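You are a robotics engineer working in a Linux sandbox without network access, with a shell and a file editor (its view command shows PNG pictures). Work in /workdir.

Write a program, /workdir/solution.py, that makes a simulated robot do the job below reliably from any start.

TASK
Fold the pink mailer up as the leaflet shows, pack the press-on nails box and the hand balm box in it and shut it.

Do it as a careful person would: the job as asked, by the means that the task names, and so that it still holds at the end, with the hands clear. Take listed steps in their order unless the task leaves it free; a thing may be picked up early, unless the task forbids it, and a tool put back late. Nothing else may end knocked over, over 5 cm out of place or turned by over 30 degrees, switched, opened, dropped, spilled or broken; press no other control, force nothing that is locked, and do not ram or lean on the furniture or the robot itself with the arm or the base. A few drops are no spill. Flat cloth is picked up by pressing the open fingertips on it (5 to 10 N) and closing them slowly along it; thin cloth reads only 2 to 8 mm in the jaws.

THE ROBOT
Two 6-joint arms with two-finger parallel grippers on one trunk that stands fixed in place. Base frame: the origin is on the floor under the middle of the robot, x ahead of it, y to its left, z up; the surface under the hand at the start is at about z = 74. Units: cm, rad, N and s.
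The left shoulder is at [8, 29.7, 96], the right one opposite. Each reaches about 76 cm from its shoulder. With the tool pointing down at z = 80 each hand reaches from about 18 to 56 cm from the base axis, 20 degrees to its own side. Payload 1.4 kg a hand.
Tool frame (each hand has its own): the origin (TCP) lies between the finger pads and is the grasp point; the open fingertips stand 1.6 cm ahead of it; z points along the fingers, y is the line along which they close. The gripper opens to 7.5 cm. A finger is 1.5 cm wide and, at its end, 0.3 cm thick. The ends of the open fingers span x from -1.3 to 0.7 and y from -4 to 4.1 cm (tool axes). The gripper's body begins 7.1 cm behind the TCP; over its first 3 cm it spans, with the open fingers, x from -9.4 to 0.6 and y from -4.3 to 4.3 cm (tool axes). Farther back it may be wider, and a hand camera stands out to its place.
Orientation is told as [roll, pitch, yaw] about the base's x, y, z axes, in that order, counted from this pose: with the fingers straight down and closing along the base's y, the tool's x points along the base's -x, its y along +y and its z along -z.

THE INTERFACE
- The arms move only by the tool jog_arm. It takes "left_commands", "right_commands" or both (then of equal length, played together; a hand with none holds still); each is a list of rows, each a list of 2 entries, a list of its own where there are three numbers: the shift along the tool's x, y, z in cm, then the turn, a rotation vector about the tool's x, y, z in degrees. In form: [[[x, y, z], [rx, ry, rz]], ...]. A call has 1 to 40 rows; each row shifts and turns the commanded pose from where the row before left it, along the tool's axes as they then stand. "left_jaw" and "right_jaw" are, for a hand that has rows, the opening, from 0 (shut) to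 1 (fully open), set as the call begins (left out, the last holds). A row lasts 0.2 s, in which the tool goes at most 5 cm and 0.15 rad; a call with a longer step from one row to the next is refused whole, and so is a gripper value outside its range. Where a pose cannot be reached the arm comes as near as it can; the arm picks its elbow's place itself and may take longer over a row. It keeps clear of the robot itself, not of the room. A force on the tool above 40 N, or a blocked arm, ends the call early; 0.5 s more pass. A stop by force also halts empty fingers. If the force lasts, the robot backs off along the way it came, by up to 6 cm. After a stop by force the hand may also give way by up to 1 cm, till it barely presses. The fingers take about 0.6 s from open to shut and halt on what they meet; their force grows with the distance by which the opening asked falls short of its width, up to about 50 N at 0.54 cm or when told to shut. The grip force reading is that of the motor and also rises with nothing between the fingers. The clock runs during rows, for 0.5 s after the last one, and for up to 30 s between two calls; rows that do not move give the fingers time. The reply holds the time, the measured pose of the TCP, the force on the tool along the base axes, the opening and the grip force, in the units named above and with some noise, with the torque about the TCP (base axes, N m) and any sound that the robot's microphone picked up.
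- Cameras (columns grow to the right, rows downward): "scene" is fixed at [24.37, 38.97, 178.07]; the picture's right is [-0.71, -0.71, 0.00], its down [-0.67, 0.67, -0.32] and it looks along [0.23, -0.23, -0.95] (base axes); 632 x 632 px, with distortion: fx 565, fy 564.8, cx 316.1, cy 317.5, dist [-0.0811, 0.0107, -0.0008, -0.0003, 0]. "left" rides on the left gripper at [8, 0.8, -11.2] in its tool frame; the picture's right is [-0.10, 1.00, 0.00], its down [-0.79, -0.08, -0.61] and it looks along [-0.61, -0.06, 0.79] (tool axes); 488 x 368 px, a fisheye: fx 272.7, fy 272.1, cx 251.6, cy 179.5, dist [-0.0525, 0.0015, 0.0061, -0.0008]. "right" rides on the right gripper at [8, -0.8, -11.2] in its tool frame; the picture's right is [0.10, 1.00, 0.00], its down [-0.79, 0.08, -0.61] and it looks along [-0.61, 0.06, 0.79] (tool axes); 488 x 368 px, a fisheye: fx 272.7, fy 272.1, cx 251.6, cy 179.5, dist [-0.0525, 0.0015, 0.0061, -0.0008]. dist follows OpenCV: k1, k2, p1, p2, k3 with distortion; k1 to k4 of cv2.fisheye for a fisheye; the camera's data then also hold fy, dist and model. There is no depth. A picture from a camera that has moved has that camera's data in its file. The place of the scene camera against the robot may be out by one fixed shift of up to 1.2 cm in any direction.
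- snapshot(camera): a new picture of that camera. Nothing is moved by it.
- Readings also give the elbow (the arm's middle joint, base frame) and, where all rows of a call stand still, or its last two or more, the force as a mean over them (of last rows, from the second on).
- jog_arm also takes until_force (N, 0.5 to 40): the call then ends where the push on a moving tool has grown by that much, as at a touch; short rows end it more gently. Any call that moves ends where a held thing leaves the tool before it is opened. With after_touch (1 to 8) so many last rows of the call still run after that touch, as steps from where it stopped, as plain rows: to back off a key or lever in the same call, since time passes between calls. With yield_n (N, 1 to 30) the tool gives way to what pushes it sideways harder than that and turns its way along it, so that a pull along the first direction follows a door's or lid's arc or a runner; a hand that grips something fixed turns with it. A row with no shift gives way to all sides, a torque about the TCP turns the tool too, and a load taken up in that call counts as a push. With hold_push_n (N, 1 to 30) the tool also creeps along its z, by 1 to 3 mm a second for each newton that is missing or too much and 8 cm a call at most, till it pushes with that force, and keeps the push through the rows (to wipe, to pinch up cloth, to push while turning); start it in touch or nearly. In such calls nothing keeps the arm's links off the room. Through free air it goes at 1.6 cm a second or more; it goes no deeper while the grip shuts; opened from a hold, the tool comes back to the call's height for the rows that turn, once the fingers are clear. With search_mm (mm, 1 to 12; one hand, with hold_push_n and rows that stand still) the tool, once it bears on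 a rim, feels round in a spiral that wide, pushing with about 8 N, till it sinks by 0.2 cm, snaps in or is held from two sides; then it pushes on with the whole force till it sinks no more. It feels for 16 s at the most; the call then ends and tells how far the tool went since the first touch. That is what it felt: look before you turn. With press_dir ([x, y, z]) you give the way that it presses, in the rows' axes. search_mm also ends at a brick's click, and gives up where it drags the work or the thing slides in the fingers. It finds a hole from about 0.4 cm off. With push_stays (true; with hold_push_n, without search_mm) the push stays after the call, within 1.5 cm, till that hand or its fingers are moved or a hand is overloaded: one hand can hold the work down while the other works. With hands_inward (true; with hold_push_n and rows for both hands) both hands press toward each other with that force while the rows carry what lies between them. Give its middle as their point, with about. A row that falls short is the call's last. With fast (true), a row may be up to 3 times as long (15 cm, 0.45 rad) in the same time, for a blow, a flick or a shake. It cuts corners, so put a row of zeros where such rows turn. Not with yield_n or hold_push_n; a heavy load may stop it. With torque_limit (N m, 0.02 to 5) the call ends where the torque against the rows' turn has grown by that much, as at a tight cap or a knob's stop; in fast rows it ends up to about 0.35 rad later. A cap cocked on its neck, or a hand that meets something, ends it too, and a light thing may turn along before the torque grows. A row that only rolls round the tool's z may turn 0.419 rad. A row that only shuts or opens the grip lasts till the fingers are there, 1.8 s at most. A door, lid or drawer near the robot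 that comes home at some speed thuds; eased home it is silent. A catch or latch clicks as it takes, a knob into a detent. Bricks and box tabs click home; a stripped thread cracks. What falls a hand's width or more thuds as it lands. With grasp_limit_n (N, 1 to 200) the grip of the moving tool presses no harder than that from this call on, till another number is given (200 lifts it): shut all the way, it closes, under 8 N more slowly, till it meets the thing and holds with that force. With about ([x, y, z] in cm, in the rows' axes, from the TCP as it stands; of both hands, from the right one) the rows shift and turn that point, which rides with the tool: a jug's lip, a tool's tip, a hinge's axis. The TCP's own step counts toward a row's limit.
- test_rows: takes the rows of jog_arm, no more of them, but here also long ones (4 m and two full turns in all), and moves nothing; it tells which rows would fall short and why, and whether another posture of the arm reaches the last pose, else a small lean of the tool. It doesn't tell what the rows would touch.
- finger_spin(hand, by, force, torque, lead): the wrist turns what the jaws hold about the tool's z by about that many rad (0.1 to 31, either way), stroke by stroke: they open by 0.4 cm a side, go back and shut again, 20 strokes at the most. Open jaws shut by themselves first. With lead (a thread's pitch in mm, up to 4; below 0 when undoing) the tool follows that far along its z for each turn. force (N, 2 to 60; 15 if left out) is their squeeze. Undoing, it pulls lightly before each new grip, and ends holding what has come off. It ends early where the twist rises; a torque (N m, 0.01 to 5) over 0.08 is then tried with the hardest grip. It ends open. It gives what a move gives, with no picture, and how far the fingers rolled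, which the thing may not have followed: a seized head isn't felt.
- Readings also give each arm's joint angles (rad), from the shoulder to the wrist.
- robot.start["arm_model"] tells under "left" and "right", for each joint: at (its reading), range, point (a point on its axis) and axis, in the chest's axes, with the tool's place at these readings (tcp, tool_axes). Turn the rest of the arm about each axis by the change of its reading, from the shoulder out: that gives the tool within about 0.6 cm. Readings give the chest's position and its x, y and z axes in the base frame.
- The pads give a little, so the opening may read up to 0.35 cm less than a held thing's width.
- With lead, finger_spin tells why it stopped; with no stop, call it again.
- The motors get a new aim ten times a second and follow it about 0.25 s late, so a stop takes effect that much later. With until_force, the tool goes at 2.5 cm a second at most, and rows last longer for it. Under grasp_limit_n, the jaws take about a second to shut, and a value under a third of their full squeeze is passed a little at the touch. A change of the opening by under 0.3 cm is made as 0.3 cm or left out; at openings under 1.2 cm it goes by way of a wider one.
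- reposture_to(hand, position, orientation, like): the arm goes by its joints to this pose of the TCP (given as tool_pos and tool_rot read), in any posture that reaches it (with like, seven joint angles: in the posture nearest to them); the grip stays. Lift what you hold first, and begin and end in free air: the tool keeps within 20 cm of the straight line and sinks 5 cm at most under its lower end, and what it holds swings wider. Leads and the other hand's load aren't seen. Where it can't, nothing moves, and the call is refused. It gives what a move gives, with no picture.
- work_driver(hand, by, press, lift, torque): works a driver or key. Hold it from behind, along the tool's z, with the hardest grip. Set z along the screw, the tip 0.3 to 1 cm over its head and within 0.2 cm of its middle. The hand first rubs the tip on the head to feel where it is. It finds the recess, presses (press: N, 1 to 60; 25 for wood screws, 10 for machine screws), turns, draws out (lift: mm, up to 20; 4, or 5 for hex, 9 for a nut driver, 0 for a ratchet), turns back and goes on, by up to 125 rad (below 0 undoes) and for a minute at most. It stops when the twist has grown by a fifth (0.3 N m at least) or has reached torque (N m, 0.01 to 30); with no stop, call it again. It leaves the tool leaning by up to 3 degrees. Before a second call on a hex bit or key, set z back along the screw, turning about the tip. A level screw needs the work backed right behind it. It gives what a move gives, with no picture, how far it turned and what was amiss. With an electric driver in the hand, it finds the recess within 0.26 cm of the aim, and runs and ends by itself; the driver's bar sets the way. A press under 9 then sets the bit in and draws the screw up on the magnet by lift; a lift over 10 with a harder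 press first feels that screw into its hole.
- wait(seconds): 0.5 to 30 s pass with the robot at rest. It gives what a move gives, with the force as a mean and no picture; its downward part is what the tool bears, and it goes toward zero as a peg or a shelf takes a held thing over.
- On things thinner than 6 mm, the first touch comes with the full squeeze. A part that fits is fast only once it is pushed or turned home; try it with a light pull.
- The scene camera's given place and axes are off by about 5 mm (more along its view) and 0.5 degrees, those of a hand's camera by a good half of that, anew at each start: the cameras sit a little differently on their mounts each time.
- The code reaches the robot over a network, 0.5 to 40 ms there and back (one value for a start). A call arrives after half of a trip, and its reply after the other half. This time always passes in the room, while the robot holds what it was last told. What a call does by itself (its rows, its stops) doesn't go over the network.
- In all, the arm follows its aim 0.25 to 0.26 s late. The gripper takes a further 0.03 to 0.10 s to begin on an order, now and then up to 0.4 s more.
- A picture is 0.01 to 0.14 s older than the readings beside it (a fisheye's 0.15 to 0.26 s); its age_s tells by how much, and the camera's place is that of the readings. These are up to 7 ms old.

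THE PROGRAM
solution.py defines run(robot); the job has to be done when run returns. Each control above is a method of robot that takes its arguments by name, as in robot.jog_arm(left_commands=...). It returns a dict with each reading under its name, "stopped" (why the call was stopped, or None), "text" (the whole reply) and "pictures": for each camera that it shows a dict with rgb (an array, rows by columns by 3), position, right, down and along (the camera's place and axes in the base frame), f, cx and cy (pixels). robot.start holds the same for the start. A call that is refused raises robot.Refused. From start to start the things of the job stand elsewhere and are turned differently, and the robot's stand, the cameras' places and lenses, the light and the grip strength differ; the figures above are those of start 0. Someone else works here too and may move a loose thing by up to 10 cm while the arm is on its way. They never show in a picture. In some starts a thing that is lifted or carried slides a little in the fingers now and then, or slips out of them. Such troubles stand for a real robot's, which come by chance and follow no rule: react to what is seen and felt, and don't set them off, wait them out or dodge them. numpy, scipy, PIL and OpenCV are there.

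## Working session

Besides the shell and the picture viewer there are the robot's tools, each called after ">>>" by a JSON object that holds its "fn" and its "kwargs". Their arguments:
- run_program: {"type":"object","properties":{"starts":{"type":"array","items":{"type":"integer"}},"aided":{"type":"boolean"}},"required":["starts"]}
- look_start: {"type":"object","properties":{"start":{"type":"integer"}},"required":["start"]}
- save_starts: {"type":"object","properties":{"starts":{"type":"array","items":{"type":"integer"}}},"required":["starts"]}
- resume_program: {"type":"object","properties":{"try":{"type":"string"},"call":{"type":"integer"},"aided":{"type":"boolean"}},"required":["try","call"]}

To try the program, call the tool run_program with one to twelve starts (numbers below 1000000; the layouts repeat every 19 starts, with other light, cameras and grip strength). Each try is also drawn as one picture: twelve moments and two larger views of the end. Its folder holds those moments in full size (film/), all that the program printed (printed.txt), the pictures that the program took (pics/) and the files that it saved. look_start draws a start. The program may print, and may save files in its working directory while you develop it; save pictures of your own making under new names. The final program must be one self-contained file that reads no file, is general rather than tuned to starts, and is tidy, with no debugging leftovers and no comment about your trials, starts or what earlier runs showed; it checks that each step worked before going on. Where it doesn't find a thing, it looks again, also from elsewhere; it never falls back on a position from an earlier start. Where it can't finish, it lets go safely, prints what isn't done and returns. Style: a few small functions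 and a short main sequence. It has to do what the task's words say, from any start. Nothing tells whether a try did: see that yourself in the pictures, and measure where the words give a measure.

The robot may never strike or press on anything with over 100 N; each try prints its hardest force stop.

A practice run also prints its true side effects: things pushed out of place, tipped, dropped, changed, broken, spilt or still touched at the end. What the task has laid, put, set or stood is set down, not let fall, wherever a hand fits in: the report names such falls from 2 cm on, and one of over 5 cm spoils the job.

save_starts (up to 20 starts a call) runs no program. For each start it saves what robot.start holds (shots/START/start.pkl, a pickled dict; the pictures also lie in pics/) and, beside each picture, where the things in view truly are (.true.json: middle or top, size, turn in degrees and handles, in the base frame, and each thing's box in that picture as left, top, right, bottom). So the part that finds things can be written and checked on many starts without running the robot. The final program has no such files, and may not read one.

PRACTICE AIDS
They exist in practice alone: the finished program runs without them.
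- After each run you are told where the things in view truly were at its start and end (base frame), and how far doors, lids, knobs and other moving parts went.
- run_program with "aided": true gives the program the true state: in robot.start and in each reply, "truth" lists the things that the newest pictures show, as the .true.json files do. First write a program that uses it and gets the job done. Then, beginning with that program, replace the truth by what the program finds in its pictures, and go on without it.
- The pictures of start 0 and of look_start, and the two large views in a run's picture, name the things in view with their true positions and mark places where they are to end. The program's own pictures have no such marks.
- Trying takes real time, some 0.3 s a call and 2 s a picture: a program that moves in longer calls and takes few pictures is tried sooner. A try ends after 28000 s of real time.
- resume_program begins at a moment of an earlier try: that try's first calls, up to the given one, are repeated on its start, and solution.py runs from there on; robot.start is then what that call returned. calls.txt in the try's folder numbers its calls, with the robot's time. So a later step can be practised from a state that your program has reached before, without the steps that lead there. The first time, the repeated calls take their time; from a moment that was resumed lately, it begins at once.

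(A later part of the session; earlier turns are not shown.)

```bash
cd /workdir/dev && cat p8_pack.py p9_shut.py
```

```text
# ---------------------------------------------------------------- packing

BOX_HEIGHT, BOARD = 1.7, 0.8


class Box:
    """One of the cartons: its looks and where it lies."""

    def __init__(self, name, colour, length, width):
        self.name, self.colour, self.length, self.width = name, colour, length, width
        self.edge = along_outline(np.array([(1, 1), (-1, 1), (-1, -1), (1, -1)]) * (length / 2, width / 2))
        self.frame = None

    def faces(self, frame):
        return [apply(frame, self.edge + z * Z) for z in np.linspace(0, BOX_HEIGHT, 4)]


def support(job, view, place):
    """The height of what a carton lies on at a place: the mailer's contents, the board or the table."""
    if (np.abs(apply(inv(mailer_frame(job.shape)), (*place, 0))[:2]) < (HALF_LENGTH, HALF_DEPTH)).all():
        return TABLE + job.filled
    near = norm(GRID[..., :2] - place, axis=2) < 5.5
    wood, grey = (view.from_above(mask)[near].sum() for mask in (view.masks["wood"], view.masks["grey"] & ~view.masks["black"]))
    return TABLE + BOARD * (grey > wood)


def see_box(job, box, camera):
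    """Look for a carton within the right hand's reach. True if it was found."""
    view = job.eyes.look(camera)
    patch = view.masks[box.colour] | view.masks["white"]
    blobs = cv2.connectedComponents((distance_to(patch) < 2).astype(np.uint8))[1]
    patch &= np.isin(blobs, blobs[opened(view.masks[box.colour], 3)])
    evidence = view.from_above(patch, TABLE + 2)
    evidence = (evidence - cv2.blur(evidence, (35, 35))) * (norm((GRID - shoulder("right"))[..., :2], axis=2) < 76)
    score, *place = best_match(evidence, lambda yaw: box.faces(flat_pose(0, 0, yaw))[:1], range(0, 180, 5))
    if score < 0.45:
        print("   no", box.name, camera, score)
        return False
    z = support(job, view, place[:2])
    numbers, misses = fit([Outline(view, patch, ~view.masks["black"])],
                          lambda numbers: [(box.faces(flat_pose(*(place + numbers), z)), view.frame)], [1.5, 1.5, 10])
    box.frame = flat_pose(*(place + numbers), z)
    boxes(job, box, camera, score, misses)
    return (misses < 2.5).sum() > max(25, 0.4 * len(misses))


def grasp_pose(job, box):
    """The pose that takes a carton across its middle and can also set it down in the mailer; None if out of reach."""
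    yaw = turn_vector(box.frame[:3, :3])[2]
    for lean in range(24, 37, 3):
        poses = [pose(axes, box.frame[:3, 3] + 0.25 * Z - axes @ TIP) for axes in (leaning(lean, yaw), leaning(lean, yaw + 180))]
        best = max(poses, key=lambda T: job.arms.room("right", raised(T, 3)))
        if job.arms.room("right", raised(best, 3)) > 6:
            return best


def hover_pose(job, box):
    grasp = grasp_pose(job, box)
    return reaching("right", box.frame[:3, 3] + 9 * Z, 15) if grasp is None else grasp @ pose(p=-9 * Z)


def find_box(job, box):
    """Find a carton and bring the right hand over it for a close look."""
    for spot in (None, (22, -45), (40, -30), (45, -10)):
        if spot:
            job.travel({"right": reaching("right", (*spot, TABLE + 18), 30)}, {"right": OPEN})
        seen = see_box(job, box, "scene") or see_box(job, box, "right")
        for _ in range(4 * seen):
            before = box.frame
            job.travel({"right": hover_pose(job, box)}, {"right": OPEN})
            job.arms.wait(0.5)
            if not see_box(job, box, "right"):
                break
            if norm((box.frame - before)[:2, 3]) < 2.5:
                return
    raise Trouble(f"the {box.name} was not found")


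def turn_box(job, box):
    """Hook one end of a far carton and pull it round, so that the carton points more toward the shoulder."""
    ends = [apply(box.frame, (end * (box.length / 2 - 1.2), 0, 0.8)) for end in (1, -1)]
    end = min(ends, key=lambda point: norm(point - shoulder("right")))
    out = box.frame[:3, 1] * np.sign(box.frame[:3, 1] @ (end - shoulder("right")))
    behind, pulled = (reaching("right", end + out * (box.width / 2 + step), 25) for step in (2.2, -3))
    job.travel({"right": raised(behind, 4)}, {"right": 0})
    job.go("right", [raised(behind, 1), behind, pulled, between(pulled, behind, 0.2), raised(between(pulled, behind, 0.2), 4)], speed=6)


def holding(job, box):
    return abs(job.arms.opening("right") - box.width) < 0.7


def bring_box(job, box):
    """Take a carton and set it down in the middle of the mailer, unless it is lost on the way."""
    def over(u, height):
        return job.tip(leaning(lean, 0), (u, -0.25 - 2 * (height > 8), height))

    grasp = grasp_pose(job, box)
    lean = np.degrees(np.arccos(-grasp[2, 2]))
    job.go("right", [raised(grasp, 3), raised(grasp, 1), raised(grasp, 0.4), grasp], speed=10)
    job.go("right", [], 0, hold=2, grasp_limit_n=7.9)
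    show(job.arms, "right", f"gripped {job.arms.squeeze('right')}")
    for path in ([raised(grasp, 3), raised(grasp @ pose(p=-5 * Z), 4), over(23, 9)], None):
        if not holding(job, box):
            return
        if path is None:
            job.track(["scene", "left"])
        job.go("right", path or [over(0, 9)])
    if holding(job, box):
        job.go("right", [over(0, 6)] + landing("right", over(0, job.filled + 0.25), 1), speed=8)
        show(job.arms, "right", f"down {job.arms.squeeze('right')}")
        job.release("right", box.width + 0.6)
        job.go("right", [over(0, 6), over(0, 10)], speed=10)


def packed(job, box):
    corners = apply(inv(mailer_frame(job.shape)) @ box.frame, box.edge)
    return (np.abs(corners[:, :2] - (0, 0.5)) < (7.6, 5.3)).all()


def pack(job, box):
    for _ in range(8):
        job.travel({"right": job.lookout("right", 6)}, {"right": OPEN})
        find_box(job, box); mark(job, "found")
        if grasp_pose(job, box) is None:
            turn_box(job, box)
            continue
        bring_box(job, box)
        job.go("right", [], OPEN, hold=2, grasp_limit_n=200)
        job.track(CAMERAS)
        if see_box(job, box, "right") and packed(job, box):
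            job.filled += BOX_HEIGHT
            return
    raise Trouble(f"the {box.name} is not packed")


def pack_boxes(job):
    job.watch("left")
    pack(job, Box("press-on nails box", "purple", 9.5, 5.2)); mark(job, "nails")
    pack(job, Box("hand balm box", "green", 10.0, 4.0))
    job.inspect(); mark(job, "packed")


# ---------------------------------------------------------------- shutting

def fold_wing(job, hand):
    panel, other = hand + " wing", OTHER[hand]
    width = swing_flap(job, hand, panel, (1.5, 3), 56, -50, 3.5) if hold_front(job, other, 2.5, 12) else 0
    job.release(other, 3)
    return swung_in(job, panel, width)


def bend_tuck(job):
    """Take the tuck flap from the right and twist it over, leaning the lid back to spare the wrist."""
    def at(angle):
        axes = aim((-cos(22), -sin(22), 0), -Y)
        lid = np.interp(angle, (30, 102), (job.shape["lid"], -25))
        return panel_frames({**job.shape, "lid": lid, "tuck": angle})["tuck"] @ pose(axes, (5.2, 2.6, 0) - axes @ TIP)

    away, bent = pose(p=-10 * Z), False
    if hold_front(job, "left", 2.5, 12):
        job.travel({"right": job.tip(leaning(56, 0), (17, 4, 11))}, {"right": 6})
        job.go("right", [at(0) @ away, at(0) @ away, at(0)])
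        if job.pinch("right"):
            job.go("right", [at(angle) for angle in range(0, 103, 17)])
            job.arms.wait(3.5)
            bent = job.holds_card("right") and norm(turn_vector((inv(at(102)) @ job.arms.where("right"))[:3, :3])) < 15
            job.go("right", [at(angle) for angle in (80, 65, 50)])
            job.shape["tuck"] = 48
        held = job.arms.goal["right"]
        job.go("right", [held, held, held @ away], 3)
    job.release("left", 3)
    job.inspect()
    return bent


def close_lid(job):
    """Lower a forked hand over tuck and lid until the tuck is bent under, swing both down and press the lid home.
    True if it stays shut."""
    def fork(v, z, pitch, press=3, side=0.0):
        return pushing("left", job.tip(turn(X, pitch) @ leaning(15, 180), (0, v, z), side), -press * Z, TIP + side * Y)

    job.go("right", [job.lookout("right", 6)])
    job.go("left", [raised(job.arms.where("left"), 12), fork(6.5, 23, 0, 0), fork(6.5, 20.5, 0, 0)], 6)
    job.go("left", [fork(6.5, 19.3, 0, 0), fork(2.2, 12.7, -10)], speed=6)
    job.go("left", [fork(1.6, 10.3, -20)], 5.2, speed=6)
    for station in ((0.5, 9.9, -11), (-0.2, 8.7, -2), (-0.9, 7.6, 11), (-1.9, 6.05, 25)):
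        job.go("left", [fork(*station)], 4.4, speed=6)
    radius = norm(job.place_of("left", 2.2) - (0, HALF_DEPTH, 6))
    for lid, pitch, gap, press in ((76, 15, 5.2, 3), (80, 5, 6.2, 3), (91, -4, 6.2, 4), (91, -4, 6.2, 9)):
        job.go("left", [fork(HALF_DEPTH - radius * sin(lid), 6.1 + radius * cos(lid), pitch, press, gap / 2)], gap, speed=6)
    job.arms.wait(3.5)
    job.go("left", [job.arms.where("left"), raised(job.arms.where("left"), 10)], speed=6)
    job.arms.wait(3)
    job.shape.update(lid=90, tuck=90)
    job.inspect("lid")
    return job.shape["lid"] > 83


def shut_mailer(job):
    for hand in HANDS:
        insist(f"the {hand} wing would not fold in", 4, fold_wing, job, hand)
    insist("the tuck flap would not bend", 3, bend_tuck, job)
    insist("the lid would not stay shut", 4, close_lid, job)


# ---------------------------------------------------------------- main sequence

def let_go(job):
    """Open both hands and draw them back from whatever they touch."""
    for hand in HANDS:
        job.release(hand, min(OPEN, job.arms.opening(hand) + 2.5))
        job.go(hand, [job.arms.where(hand) @ pose(p=-8 * Z)], speed=8)


def run(robot):
    job = Job(robot)
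    to_do = {"folded": fold_mailer, "packed": pack_boxes, "shut": shut_mailer}
    try:
        for name, stage in list(to_do.items()):
            stage(job)
            del to_do[name]
        print("The mailer is folded, packed and shut.")
    except (Trouble, robot.Refused) as trouble:
        let_go(job)
        print(f"The mailer is not {', not '.join(to_do)}: {trouble}.")
```

```bash
cd /workdir/dev && cat aid.py && cat dry.py chk.py mk.sh e8.py e9.py; cat ../o3.sh
```

```text
import builtins, pickle, copy, sys, traceback
OUT = open("out.txt", "w") if "robot_dev" not in sys.modules else sys.stdout
def print(*a, **k):
    builtins.print(*a, file=OUT, flush=True, **k)
np.set_printoptions(precision=2, suppress=True, linewidth=200)
SHORT = {"front wall": "F", "back wall": "B", "right outer wall": "Ro", "left outer wall": "Lo", "right wall top": "Rt", "left wall top": "Lt",
         "right inner wall": "Ri", "left inner wall": "Li", "right front ear": "RF", "left front ear": "LF", "right back ear": "RB", "left back ear": "LB",
         "lid": "lid", "left lid wing": "Lw", "right lid wing": "Rw", "tuck flap": "T"}
def truth(r):
    ang, M, info = {}, None, None
    for t in r.get("truth") or []:
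        if t["name"] == "pink mailer":
            M = flat_pose(*t["centre"][:2], t["yaw"]); info = (t["centre"], t["yaw"], t["tilt"])
        elif "now" in t:
            ang[SHORT[t["name"][12:]]] = t["now"]
    return M, ang, info
class Spy:
    """Logs every call with its reply."""
    def __init__(self, robot):
        self._robot, self.log, self.start, self.Refused, self.arms, self.tag, self.extra = robot, [], robot.start, robot.Refused, None, "", None
    def __getattr__(self, name):
        def call(**kw):
            f = sys._getframe(1); names = []
            while f and f.f_code.co_name != "run":
                names.append(f.f_code.co_name); f = f.f_back
            r = getattr(self._robot, name)(**kw)
            a = self.arms
            st = copy.deepcopy({k: v for k, v in vars(a).items() if k not in ("robot", "reply", "heard")}) if a else None
            self.log.append(dict(tag=self.tag or ">".join([n for n in names[::-1] if n[0] != "<"][:3]), name=name, r=r, arms=st, extra=copy.deepcopy(self.extra()) if self.extra else None))
            if r.get("stopped") or "out of reach" in r.get("text", ""):
                print("!! call", len(self.log), r.get("stopped"), [(k, r[k]) for k in r if "reach" in k])
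            for line in r.get("text", "").split("\n"):
                if any(w in line for w in ("click", "sound", "hear", "thud")): print("   SOUND at call", len(self.log), line)
            return r
        return call
    def save(self):
        pickle.dump(self.log, open("log.pkl", "wb"))
def begin(robot, run=None, n=0):
    spy = Spy(robot)
    if run:
        old = pickle.load(open(f"/workdir/runs/{run}/log.pkl", "rb"))[:n]
        spy.start = [e["r"] for e in old if "left_tool_pos" in e["r"]][-1]
        spy.log = [dict(e, r={k: v for k, v in e["r"].items() if k != "pictures"}) for e in old]
    spy.arms = g = Arms(spy)
    if run: vars(g).update(copy.deepcopy(old[-1]["arms"]))
    return g
def state(g, tag, cams=("scene",)):
    A = {}; M = I = None
    g.robot.tag = tag
    for c in cams:
        m, ang, info = truth(g.robot.snapshot(camera=c)); A.update(ang)
        if m is not None: M, I = m, info
    g.robot.tag = ""
    print("##", len(g.robot.log), f"t={g.reply['time_s']}", tag, I, " ".join(f"{k}={A[k]:.0f}" for k in SHORT.values() if k in A and abs(A[k]) > 0.6))
    return M, A
def show(g, s, tag=""):
    M, C = g.where(s), g.goal[s]
    print("  ", len(g.robot.log), tag, s[0], "goal", C[:3, 3].round(1), "err", (M[:3, 3] - C[:3, 3]).round(2), "dq", (inverse(s, M) - inverse(s, C)).round(1), "F", g.reply[s + "_ft_force"], "w", g.opening(s))
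def begin(robot, run=None, n=0):
    spy = Spy(robot)
    if run:
        old = pickle.load(open(f"/workdir/runs/{run}/log.pkl", "rb"))
        spy.start = pickle.load(open(f"/workdir/runs/{run}/start.pkl", "rb"))
    pickle.dump(spy.start, open("start.pkl", "wb"))
    job = Job(spy); spy.arms = job.arms
    spy.extra = lambda: ({k: v for k, v in vars(job).items() if k not in ("arms", "eyes")}, {k: v for k, v in vars(job.eyes).items() if k not in ("arms", "robot")})
    if run:
        spy.log = [dict(e, r={k: v for k, v in e["r"].items() if k != "pictures"}) for e in old[:n]]
        job.arms.reply = [e["r"] for e in old[:n] if "left_tool_pos" in e["r"]][-1]
        vars(job.arms).update(copy.deepcopy(old[n - 1]["arms"]))
        vars(job).update(old[n - 1]["extra"][0]); vars(job.eyes).update(old[n - 1]["extra"][1])
    return job
def mark(job, tag):
    """A point to resume from."""
    spy = job.arms.robot
    spy.log[-1]["extra"] = copy.deepcopy(spy.extra()); spy.log[-1]["arms"] = copy.deepcopy({k: v for k, v in vars(job.arms).items() if k not in ("robot", "reply", "heard")})
    A = {}; I = None
    for e in spy.log[::-1]:
        if e["name"] != "snapshot":
            if A: break
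            continue
        _, ang, info = truth(e["r"]); A = {**ang, **A}; I = I or info
    print("@@", len(spy.log), f"t={job.arms.reply['time_s']}", tag, "| est", " ".join(f"{job.shape[k]:.1f}" for k in PLACE), " ".join(f"{k}={job.shape[NAME[k]]:.0f}" for k in A if abs(job.shape[NAME[k]] - A[k]) > 8 or k == "B" and A[k] > 1), "| true", I, " ".join(f"{k}={A[k]:.0f}" for k in SHORT.values() if k in A and abs(A[k]) > 0.6))
NAME={"F":"front","B":"back","lid":"lid","T":"tuck"}
for c_,s_ in (("L","left"),("R","right")):
    NAME.update({c_+"o":s_+" outer",c_+"t":s_+" rim",c_+"i":s_+" inner",c_+"F":s_+" front ear",c_+"B":s_+" back ear",c_+"w":s_+" wing"})
def felt(g, h, tip=TIP):
    q = inverse(h, g.where(h))
    tau = np.radians(inverse(h, g.sent[h]) - inverse(h, g.read_pose(h)) - JOINT_LAG * g.drive[h] + JOINT_SAG) * JOINT_STIFFNESS
    J = np.array([(apply(forward(h, q + dq), tip) - apply(forward(h, q - dq), tip)) / np.radians(200) for dq in np.eye(6)])
    wgt = 1 / (JOINT_LAG * JOINT_STIFFNESS)
    return np.linalg.lstsq(J * wgt[:, None], tau * wgt, rcond=None)[0]
def probe(job, h, c, panel, tag=""):
    g = job.arms; W = g.where(h); f = c.finger * [1, g.opening(h) / 2 / abs(c.finger[1]), 1]
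    _, A, I = truth(g.robot.snapshot(camera=h))
    print("  ", len(g.robot.log), h[0], panel, tag, "out", (apply(inv(c.frame) @ W, f) + Z * CARD / 2)[1:], "in", (apply(inv(c.frame) @ W, f * [1, -1, 1]) + Z * CARD / 2)[1:], "F", (c.frame[:3, :3].T @ felt(g, h, f)).round(0)[1:],
          "w", g.opening(h), g.reply[h + "_finger_force"], [v for k, v in A.items() if NAME[k] == panel], I and I[0][:2])
TRACE = True
def trace(job, h, tip=TIP, tag=""):
    if not TRACE and "lead" in tag: return
    g = job.arms; _, A, I = truth(g.robot.snapshot(camera=h)); old = getattr(g.robot, "_last", None) if "_last" in vars(g.robot) else {}
    print("    .", len(g.robot.log), h[0], apply(inv(mailer_frame(job.shape)) @ g.where(h), tip).round(1), tag, " ".join(f"{k}={v:.0f}" for k, v in A.items() if abs(v - old.get(k, 0)) > 1.5), I and (*I[0], *I[1:]) if I and I != old.get("I") else "")
    g.robot._last = {**old, **{k: v for k, v in A.items() if abs(v - old.get(k, 0)) > 1.5}, "I": I or old.get("I")}
def boxes(job, box, camera, score, misses):
    t = [t for t in job.arms.robot.log[-1]["r"].get("truth") or [] if t["name"] == box.name]
    print("   box", len(job.arms.robot.log), camera, box.colour, f"{score:.2f} {(misses < 2.5).mean():.2f}", box.frame[:3, 3].round(1), round(turn_vector(box.frame[:3, :3])[2]) % 180, "| true", t and (t[0]["centre"], t[0]["yaw"] % 180, t[0]["tilt"]))
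"""Kinematic dry run: job = dry(spot, folds); call steps; prints per move: joint room, hand-hand gap, table/plate clearance, card hits."""
import robot_dev, sys
import S
from S import *
from scipy.spatial import cKDTree
def hand_points(hand, w):
    P, tag = [], []
    for b in np.arange(0, 8.8, 0.5):
        x0 = np.interp(b, [0, 5, 6.5], [-.55, -5.3, -9.4]); th = np.interp(b, [0, 7.3], [.3, 2.85])
        for x in np.linspace(x0, .6, int((.6 - x0) / .5) + 2):
            for s in (-1, 1):
                for t in np.linspace(0, th, int(th / .6) + 2):
                    P.append((x, s * (w / 2 + t), 1.6 - b)); tag.append("tip" if b < 1.1 else "fing")
    for x in np.arange(-9.4, .7, 1):
        for y in np.linspace(-4.3, 4.3, 9):
            for z in (-7.1, -8.1, -9.1, -10.1): P.append((x, y, z)); tag.append("body")
    for a in range(0, 360, 20):
        for z in np.arange(-10, -20.1, -1): P.append((-4.4 + 3.1 * cos(a), 3.1 * sin(a), z)); tag.append("motor")
        for e in range(-75, 76, 25): P.append((8 + 1.9 * cos(a) * cos(e), -.8 * SIDE[hand] + 1.9 * sin(a) * cos(e), -11.6 + 1.9 * sin(e))); tag.append("cam")
    for t in np.linspace(0, 1, 16): P.append((-1.5 + 9.5 * t, 0, -13 + 1.4 * t)); tag.append("cam")
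    return np.array(P), np.array(tag)
def card_hits(P, tag, shape, margin=0.0):
    out = {}
    for n, F in panel_frames(shape).items():
        if n is None: continue
        Q = apply(inv(F), P); o = np.array(PANELS[n][2], np.float32)
        near = np.nonzero((abs(Q[:, 2]) < 0.27) & (Q[:, 0] > o[:, 0].min() - margin) & (Q[:, 0] < o[:, 0].max() + margin) & (Q[:, 1] > o[:, 1].min() - margin) & (Q[:, 1] < o[:, 1].max() + margin) & ((tag != "tip") | (P[:, 2] > TABLE + 1)))[0]
        if abs(F[2, 2]) > .99 and F[2, 3] < TABLE + .5: continue
        for i in near:
            d = cv2.pointPolygonTest(o, (float(Q[i, 0]), float(Q[i, 1])), True)
            if d > -margin: out[n + ":" + tag[i]] = max(out.get(n + ":" + tag[i], -9), d)
    return out
class Fake:
    Refused = ValueError
    def __init__(self):
        self.start = pickle.load(open("/workdir/shots/8/start.pkl", "rb")); self.r = dict(self.start); self.t = 0; self.clicks = 0; self.log = []; self.verbose = True; self.was = None; self.worst = {}
        self.T = {h: pose(Rotation.from_euler("xyz", self.r[h + "_tool_rot"]).as_matrix() @ DOWN, self.r[h + "_tool_pos"]) for h in HANDS}; self.w = dict.fromkeys(HANDS, 7.5); self.trace = []
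    def reply(self):
        r = dict(self.r, time_s=round(self.t, 1), stopped=None, text="click" if self.clicks > 2 else "")
        for h, T in self.T.items():
            r[h + "_tool_pos"], r[h + "_tool_rot"], r[h + "_gripper_width"] = T[:3, 3], Rotation.from_matrix(T[:3, :3] @ DOWN).as_euler("xyz"), max(self.w[h], .25)
        return r
    def wait(self, seconds): self.t += seconds; return self.reply()
    def reposture_to(self, hand, position, orientation):
        self.T[hand] = pose(Rotation.from_euler("xyz", orientation).as_matrix() @ DOWN, position); self.t += 1.5; return self.reply()
    def jog_arm(self, **kw):
        n = max(len(kw.get(h + "_commands", [])) for h in HANDS); self.t += .2 * n + .5
        callers = [fr.name for fr in traceback.extract_stack()]
        self.clicks = self.clicks + 1 if "seat_tabs" in callers else -1
        wide = {h: hand_points(h, self.w[h])[0] for h in HANDS}
        for h in HANDS:
            if h + "_jaw" in kw:
                assert h + "_commands" in kw and 0 <= kw[h + "_jaw"] <= 1
                self.w[h] = max([7.5 * kw[h + "_jaw"]] + [w for f, w in dict(nip_edge=5.4, bring_box=5.2, roll_side=.85, seat_tabs=.85, swing_flap=.55).items() if f in callers])
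        H = {h: hand_points(h, self.w[h]) for h in HANDS}; m = {}; hits = {}
        def low(k, v): m[k] = min(m.get(k, 99), v)
        for k in range(n):
            P = {}
            for h in HANDS:
                if h + "_commands" in kw:
                    p, r = kw[h + "_commands"][k]; assert norm(p) <= 5 and norm(r) <= 8.59
                    self.T[h] = self.T[h] @ pose(turn(r), p)
                P[h] = apply(self.T[h], H[h][0]); tag = H[h][1]
                if h + "_commands" in kw:
                    low("table", P[h][(tag != "tip") & (tag != "fing"), 2].min() - TABLE)
                    Q = np.vstack([P[h], apply(self.T[h], wide[h])]); low("plate", np.maximum(Q[:, 0] - 15, Q[:, 2] - 84.5).min())
                for key, d in card_hits(P[h], tag, self.job.shape, .4).items() if h + '_commands' in kw or self.job.shape != self.was else ():
                    key = h[0].upper() + ">" + key; hits[key] = max(hits.get(key, (-9, 0)), (round(d, 1), k))
            low("hands", cKDTree(P["left"][::2]).query(P["right"][::2])[0].min())
            self.trace.append((dict(self.T), dict(self.w), dict(self.job.shape)))
        m.update(self.room); self.room.clear(); self.was = dict(self.job.shape)
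        f = sys._getframe(1); names = []
        while f:
            if f.f_code.co_name not in ("move", "go", "<module>"): names.append(f"{f.f_code.co_name}:{f.f_lineno - f.f_code.co_firstlineno}")
            f = f.f_back
        lim = dict(table=1, plate=1.8, hands=2.2, lJ6=11, rJ6=11, lJ4=8, rJ4=8); names = [x for x in names[::-1] if not x.startswith(("run:", "check:", "<"))]
        where = ">".join(names[-3:] if names and names[-1].startswith("travel") else names[-2:]).replace(">travel:5", "T"); self.seen[where] = self.seen.get(where, 0) + (where != getattr(self, "last", 0)); self.last = where
        rec = REPORT.setdefault((where, self.seen[where]), {"#": len(self.trace)})
        for k, v in m.items():
            if v < lim.get(k, 4) and (k == "table") == self.nominal: rec[k] = min(rec.get(k, (99,)), (round(v, 1), self.name))
        for k, v in hits.items():
            if self.nominal and v[0] > -0.25 and (self.verbose or not k.endswith("tip")) and not (k.endswith("fing") and k[:-4] + "tip" in hits and not self.verbose): rec[k] = max(rec.get(k, (-9,)), (v[0], self.name + str(v[1])))
        return self.reply()
def dry(spot, verbose=True, **folds):
    R = Fake(); job = R.job = Job(R); R.verbose = verbose; R.room = {}
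    job.shape.update(zip(PLACE, spot)); job.shape.update({k.replace("_", " "): v for k, v in folds.items()})
    old = job.arms.command
    def command(h, T):
        q = inverse(h, T); room = np.minimum(q - JOINT_LOW, JOINT_HIGH - q); k = f"{h[0]}J{room.argmin() + 1}"
        R.room[k] = min(R.room.get(k, 99), room.min() - 10 * norm((forward(h, q) - T)[:3, 3])); return old(h, T)
    job.arms.command = command
    job.arms.where = lambda h: UNPUSH.get(job.arms.goal[h].round(3).tobytes(), job.arms.goal[h])
    def see_box(job, box, camera):
        inside = norm((job.arms.goal["right"] - mailer_frame(job.shape))[:2, 3]) < 4
        box.frame = mailer_frame(job.shape) if inside else flat_pose(*getattr(S, "BOXES", dict(purple=(57, -14.2, 16), green=(54.5, -5.2, 16)))[box.colour], 74.8); return True
    S.see_box = see_box; S.holding = lambda *a: True
    job.track = lambda *a, **k: 1.0
    S.trace = S.mark = S.show = S.probe = lambda *a, **k: 0
    S.state = lambda *a, **k: (None, {})
    for h, s in SIDE.items(): job.arms.reposture(h, job.lookout(h))
    R.seen, R.nominal, R.name = {}, False, ""
    return job
def draw(items, eyes=((-60, 0, 20), (0, -60, 12), (0.1, 0, 60)), path="/workdir/v/a.png", scale=8, size=(400, 300), centre=(0, 3, 6)):
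    """items: list of (T dict, w dict, shape); orthographic views from base-frame directions."""
    rows = []
    for T, w, shape in items:
        ims = []
        for e in eyes:
            f = unit(e); r = unit(np.cross(Z, f)); u = np.cross(f, r); c = apply(mailer_frame(shape), centre)
            px = lambda P: np.round(np.c_[(P - c) @ r * scale + size[0] / 2, size[1] / 2 - (P - c) @ u * scale]).astype(np.int32)
            im = np.full((size[1], size[0], 3), 255, np.uint8)
            for h in T:
                for x, y in px(apply(T[h], hand_points(h, w[h])[0])): cv2.circle(im, (int(x), int(y)), 1, (220, 160, 100) if h == "left" else (120, 200, 120), -1)
            for n, F in panel_frames(shape).items():
                if n: cv2.polylines(im, [px(apply(F, EDGES[n]))], True, (120, 0, 220), 1, cv2.LINE_AA)
            ims.append(im)
        rows.append(np.hstack(ims))
    cv2.imwrite(path, np.vstack(rows))

REPORT = {}; UNPUSH = {}; LAG = S.JOINT_LAG
ALL = dict(a=(37.5, 9, -89), b=(35, 23, -91), c=(38, 16, -84), d=(36, 11, -84), e=(33.5, 15, -90), f=(35, 16.5, -86), g=(32, 13.5, -94))
def check(program, verbose=False, spots=getattr(S, "SPOTS", "abcd"), **folds):
    real, loud = S.pushing, S.print; S.print = lambda *a, **k: None
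    for name in spots:
        for nominal in (False, True):
            S.JOINT_LAG = LAG * (not nominal)
            S.pushing = (lambda h, T, *a: T) if nominal else lambda h, T, *a: (P := real(h, T, *a), UNPUSH.update({P.round(3).tobytes(): T}))[0]
            job = dry(ALL[name], verbose, **folds); job.arms.robot.nominal, job.arms.robot.name = nominal, name; job.arms.robot.save = lambda: 0
            program(job)
    S.pushing, S.print = real, loud
    for (where, k), rec in REPORT.items():
        if len(rec) > 1: print(f"#{rec.pop('#')} {where}({k})", " ".join(f"{key}={v[0]}{v[1]}" for key, v in rec.items()))
    print("time", round(job.arms.robot.t)); REPORT.clear()
    return job
from dry import *
job=check(S.steps, "v" in sys.argv, **getattr(S,"FOLDS",{}))
n=[int(a) for a in sys.argv[1:] if a.isdigit()]
if n: draw([job.arms.robot.trace[k-1] for k in n])
#!/bin/bash
# usage: mk.sh eN.py  -> solution.py = parts + aid + experiment ; L.py = parts + aid
cd /workdir/dev; cat p[0-9]*.py aid.py > L.py; cat L.py $@ > ../solution.py; cp ../solution.py S.py


TRACE = False
def steps(job):
    lift_all(job)
    fold_front(job)
    fold_ears(job)
    raise_back(job); mark(job, 'held')
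    fold_sides(job)


def run(robot):
    job = begin(robot)
    try:
        set_out_blank(job)
        steps(job)
        pack_boxes(job)
        fold_lid_flaps(job)
        close_lid(job)
        print(job.inspect()); mark(job, "shut")
    except Exception:
        print(traceback.format_exc()[-600:])
    finally:
        job.arms.robot.save()


TRACE = True
SPOTS = "efg"
FOLDS = dict(front=90, back=90, **{f"{h}_{p}": 90 for h in HANDS for p in ("outer", "rim", "inner", "front_ear", "back_ear")})
def steps(job):
    fold_lid_flaps(job)


def run(robot):
    job = begin(robot, "060_start5", 452)
    try:
        steps(job)
    except Trouble as e:
        print("TROUBLE", e)
    finally:
        job.arms.robot.save()
#!/bin/bash
# o3.sh RUN_startS [grep -E pattern] [width]
for d in runs/$1; do echo "== $d"; sed -e 's/left /l/g; s/right /r/g; s/front ear/FE/g; s/back ear/BE/g; s/  */ /g; s/, 74\.[12]\]/]/; s/hand out of reach, approached as far as the arm can//; s/; the commanded pose is now the measured one//; s/ (the readings are from after the stop)//' $d/out.txt | grep -E "${2:-.}" | cut -c1-${3:-200}; done
```

```bash
cd /workdir/dev && cat roof.py; cat roof5.py
```

```text
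"""planar quasi-static model of closing: tray slide s, lid th, tuck T; hand = two tips"""
import numpy as np
R=np.radians
def sim(P, way, soft=False, n=500, T0=48, qmax=97, th0=-1., lq=14., stop=125, hold=0):
    N=len(P['mu']); o=np.ones(N); s=0*o; th=R(th0)*o; T=R(T0)*o
    rest=[th.copy(), T-R(7)]; qm=[R(lq)*o, R(qmax)*o]; fh=[0*o,-P['ff']*P['Mt']]; ft=[0*o,0*o]; fs=0*o; last=[None,None]; out=[]
    clr=np.full(N,np.nan); tilt=0*o; big=0*o; hv=hz=fv=0*o; off=np.zeros(N,bool); entry=np.full(N,np.nan)
    way=np.array(way,float)
    n0=n
    for j,(A,B) in enumerate(zip(way[:-1],way[1:])):
        n=n0[j] if np.ndim(n0) else n0
        for k in range(n+60):
            v,z,g,p,Fb,Fd=A+(B-A)*min(1,(k+1)/n)
            v=v+P['dv']+hv; z=z+P['dz']+hz; e=np.array([np.cos(R(p)),np.sin(R(p))])
            tips=[(v-g/2*e[0],z-g/2*e[1]),(v+g/2*e[0],z+g/2*e[1])]
            H0=(5.65+s,5.96); H1=(H0[0]-11*np.sin(th),H0[1]+11*np.cos(th)); Qs=0*o; Qth=0*o; QT=0*o; Fz=0*o; rho=[]
            for i,((pv,pz),H,a,L) in enumerate(zip(tips,(H1,H0),(th+T,th),(5.1,11))):
                d=(-np.sin(a),np.cos(a)); nn=(np.cos(a),np.sin(a))
                r=(pv-H[0])*d[0]+(pz-H[1])*d[1]; pen=.15+.3*np.maximum(nn[0],0)*(i==0)-((pv-H[0])*nn[0]+(pz-H[1])*nn[1]); rho.append(r)
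                if i==0: big=np.maximum(big,r*(pen>0)*np.isnan(entry))
                Fn=np.where((pen>0)&(r<L+.3)&(r>0),60*np.minimum(pen,.4),0)
                if last[i] is not None: ft[i]=np.clip(ft[i]+40*(r-last[i]),-P['mu2' if i else 'mu']*Fn,P['mu2' if i else 'mu']*Fn)
                last[i]=r; F=(-Fn*nn[0]+ft[i]*d[0],-Fn*nn[1]+ft[i]*d[1])
                Qs+=F[0]; Fz-=F[1]; Qth+=(pv-H0[0])*F[1]-(pz-H0[1])*F[0]
                if i==0: QT+=(pv-H1[0])*F[1]-(pz-H1[1])*F[0]
            clr=np.where(np.isnan(clr)&(tips[1][1]<H1[1]+.15),tips[1][0]-H1[0]-.15,clr); P['clr']=clr
            M=[]; Mo=Qth-5.96*Qs-5.65*Fz; tilt=tilt+np.maximum(abs(Mo)-5.8*(Fz+P['W']),0)*np.isnan(entry)/n
            for i,(q,My) in enumerate(((th,P['Ml']),(T,P['Mt']))):
                qm[i]=np.maximum(qm[i],q); Y=.45*qm[i]+R(5.5); rest[i]=np.clip(rest[i],q-Y,q+Y); M.append(My*(1-P['ff'])*(q-rest[i])/Y+fh[i])
            ds=(Qs-fs)/400; dth=(Qth-M[0])/30000; dT=(QT-M[1]-300*np.maximum(T-R(stop),0))/5000
            s=s+ds; th=th+dth; T=T+dT; cap=P['mt']*(P['W']+hold+np.maximum(Fz,0)); fs=np.clip(fs+60*ds,-cap,cap)
            for i,(dq,My) in enumerate(((dth,P['Ml']),(dT,P['Mt']))): fh[i]=np.clip(fh[i]+300*dq,-P['ff']*My,P['ff']*My)
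            if soft:
                hv=hv+(Fb-Qs-P['kv']*hv)/300; hz=hz+(Fz-Fd-4*hz)/300
            endv=H1[0]-5.1*np.sin(th+T)-s; endz=H1[1]+5.1*np.cos(th+T); entry=np.where(np.isnan(entry)&(endz<5.9),endv,entry)
        out.append((np.degrees(th),np.degrees(T),s,rho[0],rho[1]))
    return np.array(out), (big,tilt), entry
RUNS={
50:[(5.2,18.1,7.5,0,6,66,0),(3.8,16.9,7.5,0,12,78,0),(1.9,15.8,7.5,0,21,78,0),(-.8,13.5,7.5,0,35,78,0),(-2.4,11.2,7.5,0,45,78,0),(-2.3,9.9,7.5,0,48,84,0),(-.8,9.8,5.25,0,52,104,.9),(-1.3,9,5.25,0,61,96,1)],
51:[(5.5,18,7.5,0,6,66,0),(4,16.9,7.5,0,12,78,0),(2.1,15.7,7.5,0,23,78,0),(-.3,13.6,7.5,0,35,78,0),(-1.7,11.6,7.5,0,45,78,0),(-2.1,10.1,7.5,0,51,81,0),(-2.1,9.5,6.42,0,55,84,.3),(-1.3,9.5,4.68,0,58,101,.9)],
52:[(5.25,17.9,7.5,0,7,68,0),(3.75,16.8,7.5,0,13,77,0),(2.05,15.4,7.5,0,23,83,0),(.15,13.4,7.5,0,36,83,0),(-.7,13.2,5.2,0,36,80,.8),(-1.26,12.45,4.72,6,42,80,1),(-.94,11.72,4.02,12,48,82,2.1)],
53:[(5.0,17.9,7.5,-1,6,66,0),(3.4,16.6,7.5,-3,12,77,0),(1,14.9,7.5,-7,25,78,0),(-1.72,11.28,7.5,-11,41,79,0),(-1.8,11.3,6.42,-12,43,82,0),(-2.1,11.3,5.74,-8,46,82,0),(-2.3,11.2,4.96,-4.5,49,80,0),(-1.9,11.1,4.16,-2,52,78,.9),(-2.7,9.5,4.16,8,63,74,.9),(-3.3,8,4.16,18,73,70,1)],
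55:[(4.8,17.4,6,0,7,72,0),(1.1,13.8,6,0,24,102,0),(1.1,13.6,4.4,0,np.nan,0,0),(.3,12.2,4.4,0,29,116,.2),(.8,9.6,4.4,0,59,102,3.1),(1,9.2,4.4,0,63,97,3.4)]}
def cost(P,show=False):
    c=0
    for k,rows in RUNS.items():
        a=np.array(rows,float); way=np.c_[np.vstack([[a[0,0]+1.5,19.6,7.5,0],a[:,:4]]),np.zeros((len(a)+1,2))]
        o,_,_=sim(P,way,n=400); e=(o[:,:3]-a[:,4:,None])/np.array([2,3,.4])[:,None]; c=c+np.nansum(np.log1p(e**2).sum(1),0)
        if show: print(k); print(np.c_[o[:,:,0],a[:,4:]].round(1))
    return c
if __name__=="__main__":
    np.set_printoptions(suppress=True,linewidth=150); rng=np.random.default_rng(0)
    keys=['mu','mu2','mt','W','Ml','ff','dv','dz']; mean=np.array([.8,.9,.4,1.3,15,.17,0,0]); sd=np.array([.3,.3,.12,.5,3,.05,.3,.25]); C=np.diag(sd**2); m0=mean.copy()
    for it in range(7):
        X=rng.multivariate_normal(mean,C,500); X[:,:5]=abs(X[:,:5]); P=dict(zip(keys,X.T),Mt=14*np.ones(500)); c=cost(P)+(((X-m0)/sd)**2).sum(1)/2; b=np.argsort(c)[:40]; mean=X[b].mean(0); C=np.cov(X[b].T)*1.3; print(c[b[0]].round(1),dict(zip(keys,mean.round(2).tolist())),np.sqrt(np.diag(C)).round(2))
    cost(dict(zip(keys,mean[:,None]),Mt=np.array([14.])),True)
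from roof import *
import sys
np.set_printoptions(suppress=True,linewidth=150,precision=2)
qmax=float(sys.argv[1]); T0=.63*qmax-13+(qmax>100)*4; G=np.array(eval(sys.argv[2]),float); NW=len(G)
rng=np.random.default_rng(1)
def draw(K):
    U=lambda a,b: a+(b-a)*(rng.permutation(K)+.5)/K
    k=U(.85,1.15); mu=U(.45,.8)
    return dict(mu=mu,mu2=mu*U(1,1.6),mt=U(.2,.4),W=U(.9,1.5),Ml=k*U(11,16),Mt=14*k,ff=U(.13,.2),dv=U(-.5,.5),dz=U(-.35,.35),kv=U(.9,1.8))
def run(X,P):
    K=len(P['mu']); Pk={k:np.tile(v,len(X)) for k,v in P.items()}
    W=np.zeros((len(X),NW,6)); W[:,:,[0,1,3]]=X.reshape(len(X),-1,3); W[:,0,1]=19.3; W[:,0,3]=0; W[:,:,2]=G; W[:,:,3]=np.clip(W[:,:,3],-20,30); W[:,1:,5]=3
    W[:,1,3]=np.maximum(W[:,1,3],-10)
    rows=[W[:,0]+[0,1.5,0,0,0,0],W[:,0]]; n=[150]
    for k in range(1,NW):
        if G[k]!=G[k-1]:
            a=W[:,k-1].copy(); a[:,2]=G[k]; rows.append(a); n.append(100)
        rows.append(W[:,k]); n.append(450)
    o,(big,tilt),entry=sim(Pk,np.repeat(np.stack(rows,1),K,0).transpose(1,2,0),soft=True,n=n,T0=T0,qmax=qmax,stop=118)
    return np.stack(rows,1),o,big.reshape(-1,K),tilt.reshape(-1,K),np.nan_to_num(entry,nan=-7).reshape(-1,K),np.nan_to_num(Pk['clr']).reshape(-1,K)
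mean=np.array([(3.2+G[0]/2,19.3,0),(-1.2+G[1]/2,13,-10),(1.2,11.4,-18),(0.6,10.6,-15),(-.3,9.3,0),(-1.2,7.6,15),(-1.8,5.8,30)]).ravel(); sd=np.tile([.6,.4,4],NW)
for it in range(18):
    X=mean+sd*rng.standard_normal((80,len(mean))); W,o,big,tilt,entry,clr=run(X,draw(24))
    c=(np.log1p(np.exp(4*(-4.7-entry)))/2+4*np.maximum(big-4.4,0)**2+tilt/4+4*np.maximum(1-clr,0)**2+.02*abs(o[-1,2].reshape(-1,24))).mean(1)+(np.diff(X.reshape(len(X),-1,3)[:,1:]/[2,2,15],axis=1)**2).sum((1,2))*.004
    b=np.argsort(c)[:16]; Xb=X[b]; sd=.75*sd+.25*np.sqrt(((Xb-mean)**2).mean(0)); mean=Xb.mean(0)
P=draw(500); W,o,big,tilt,entry,clr=run(mean[None],P)
ok=((entry>-5.3)&(big<5.1))[0]
print(qmax,G,'entry pct',np.percentile(entry,[0,2,10,50,90]),'rho max',np.percentile(big,[50,90,98,100]),'tilt',tilt.max(),'clr',clr.min(),'ok',ok.mean())
print(np.c_[W[0,1:,:4],o.mean(2),o.std(2)[:,:3]].round(1))
if (~ok).any(): print({k:v[~ok].mean().round(2) for k,v in P.items()})
```

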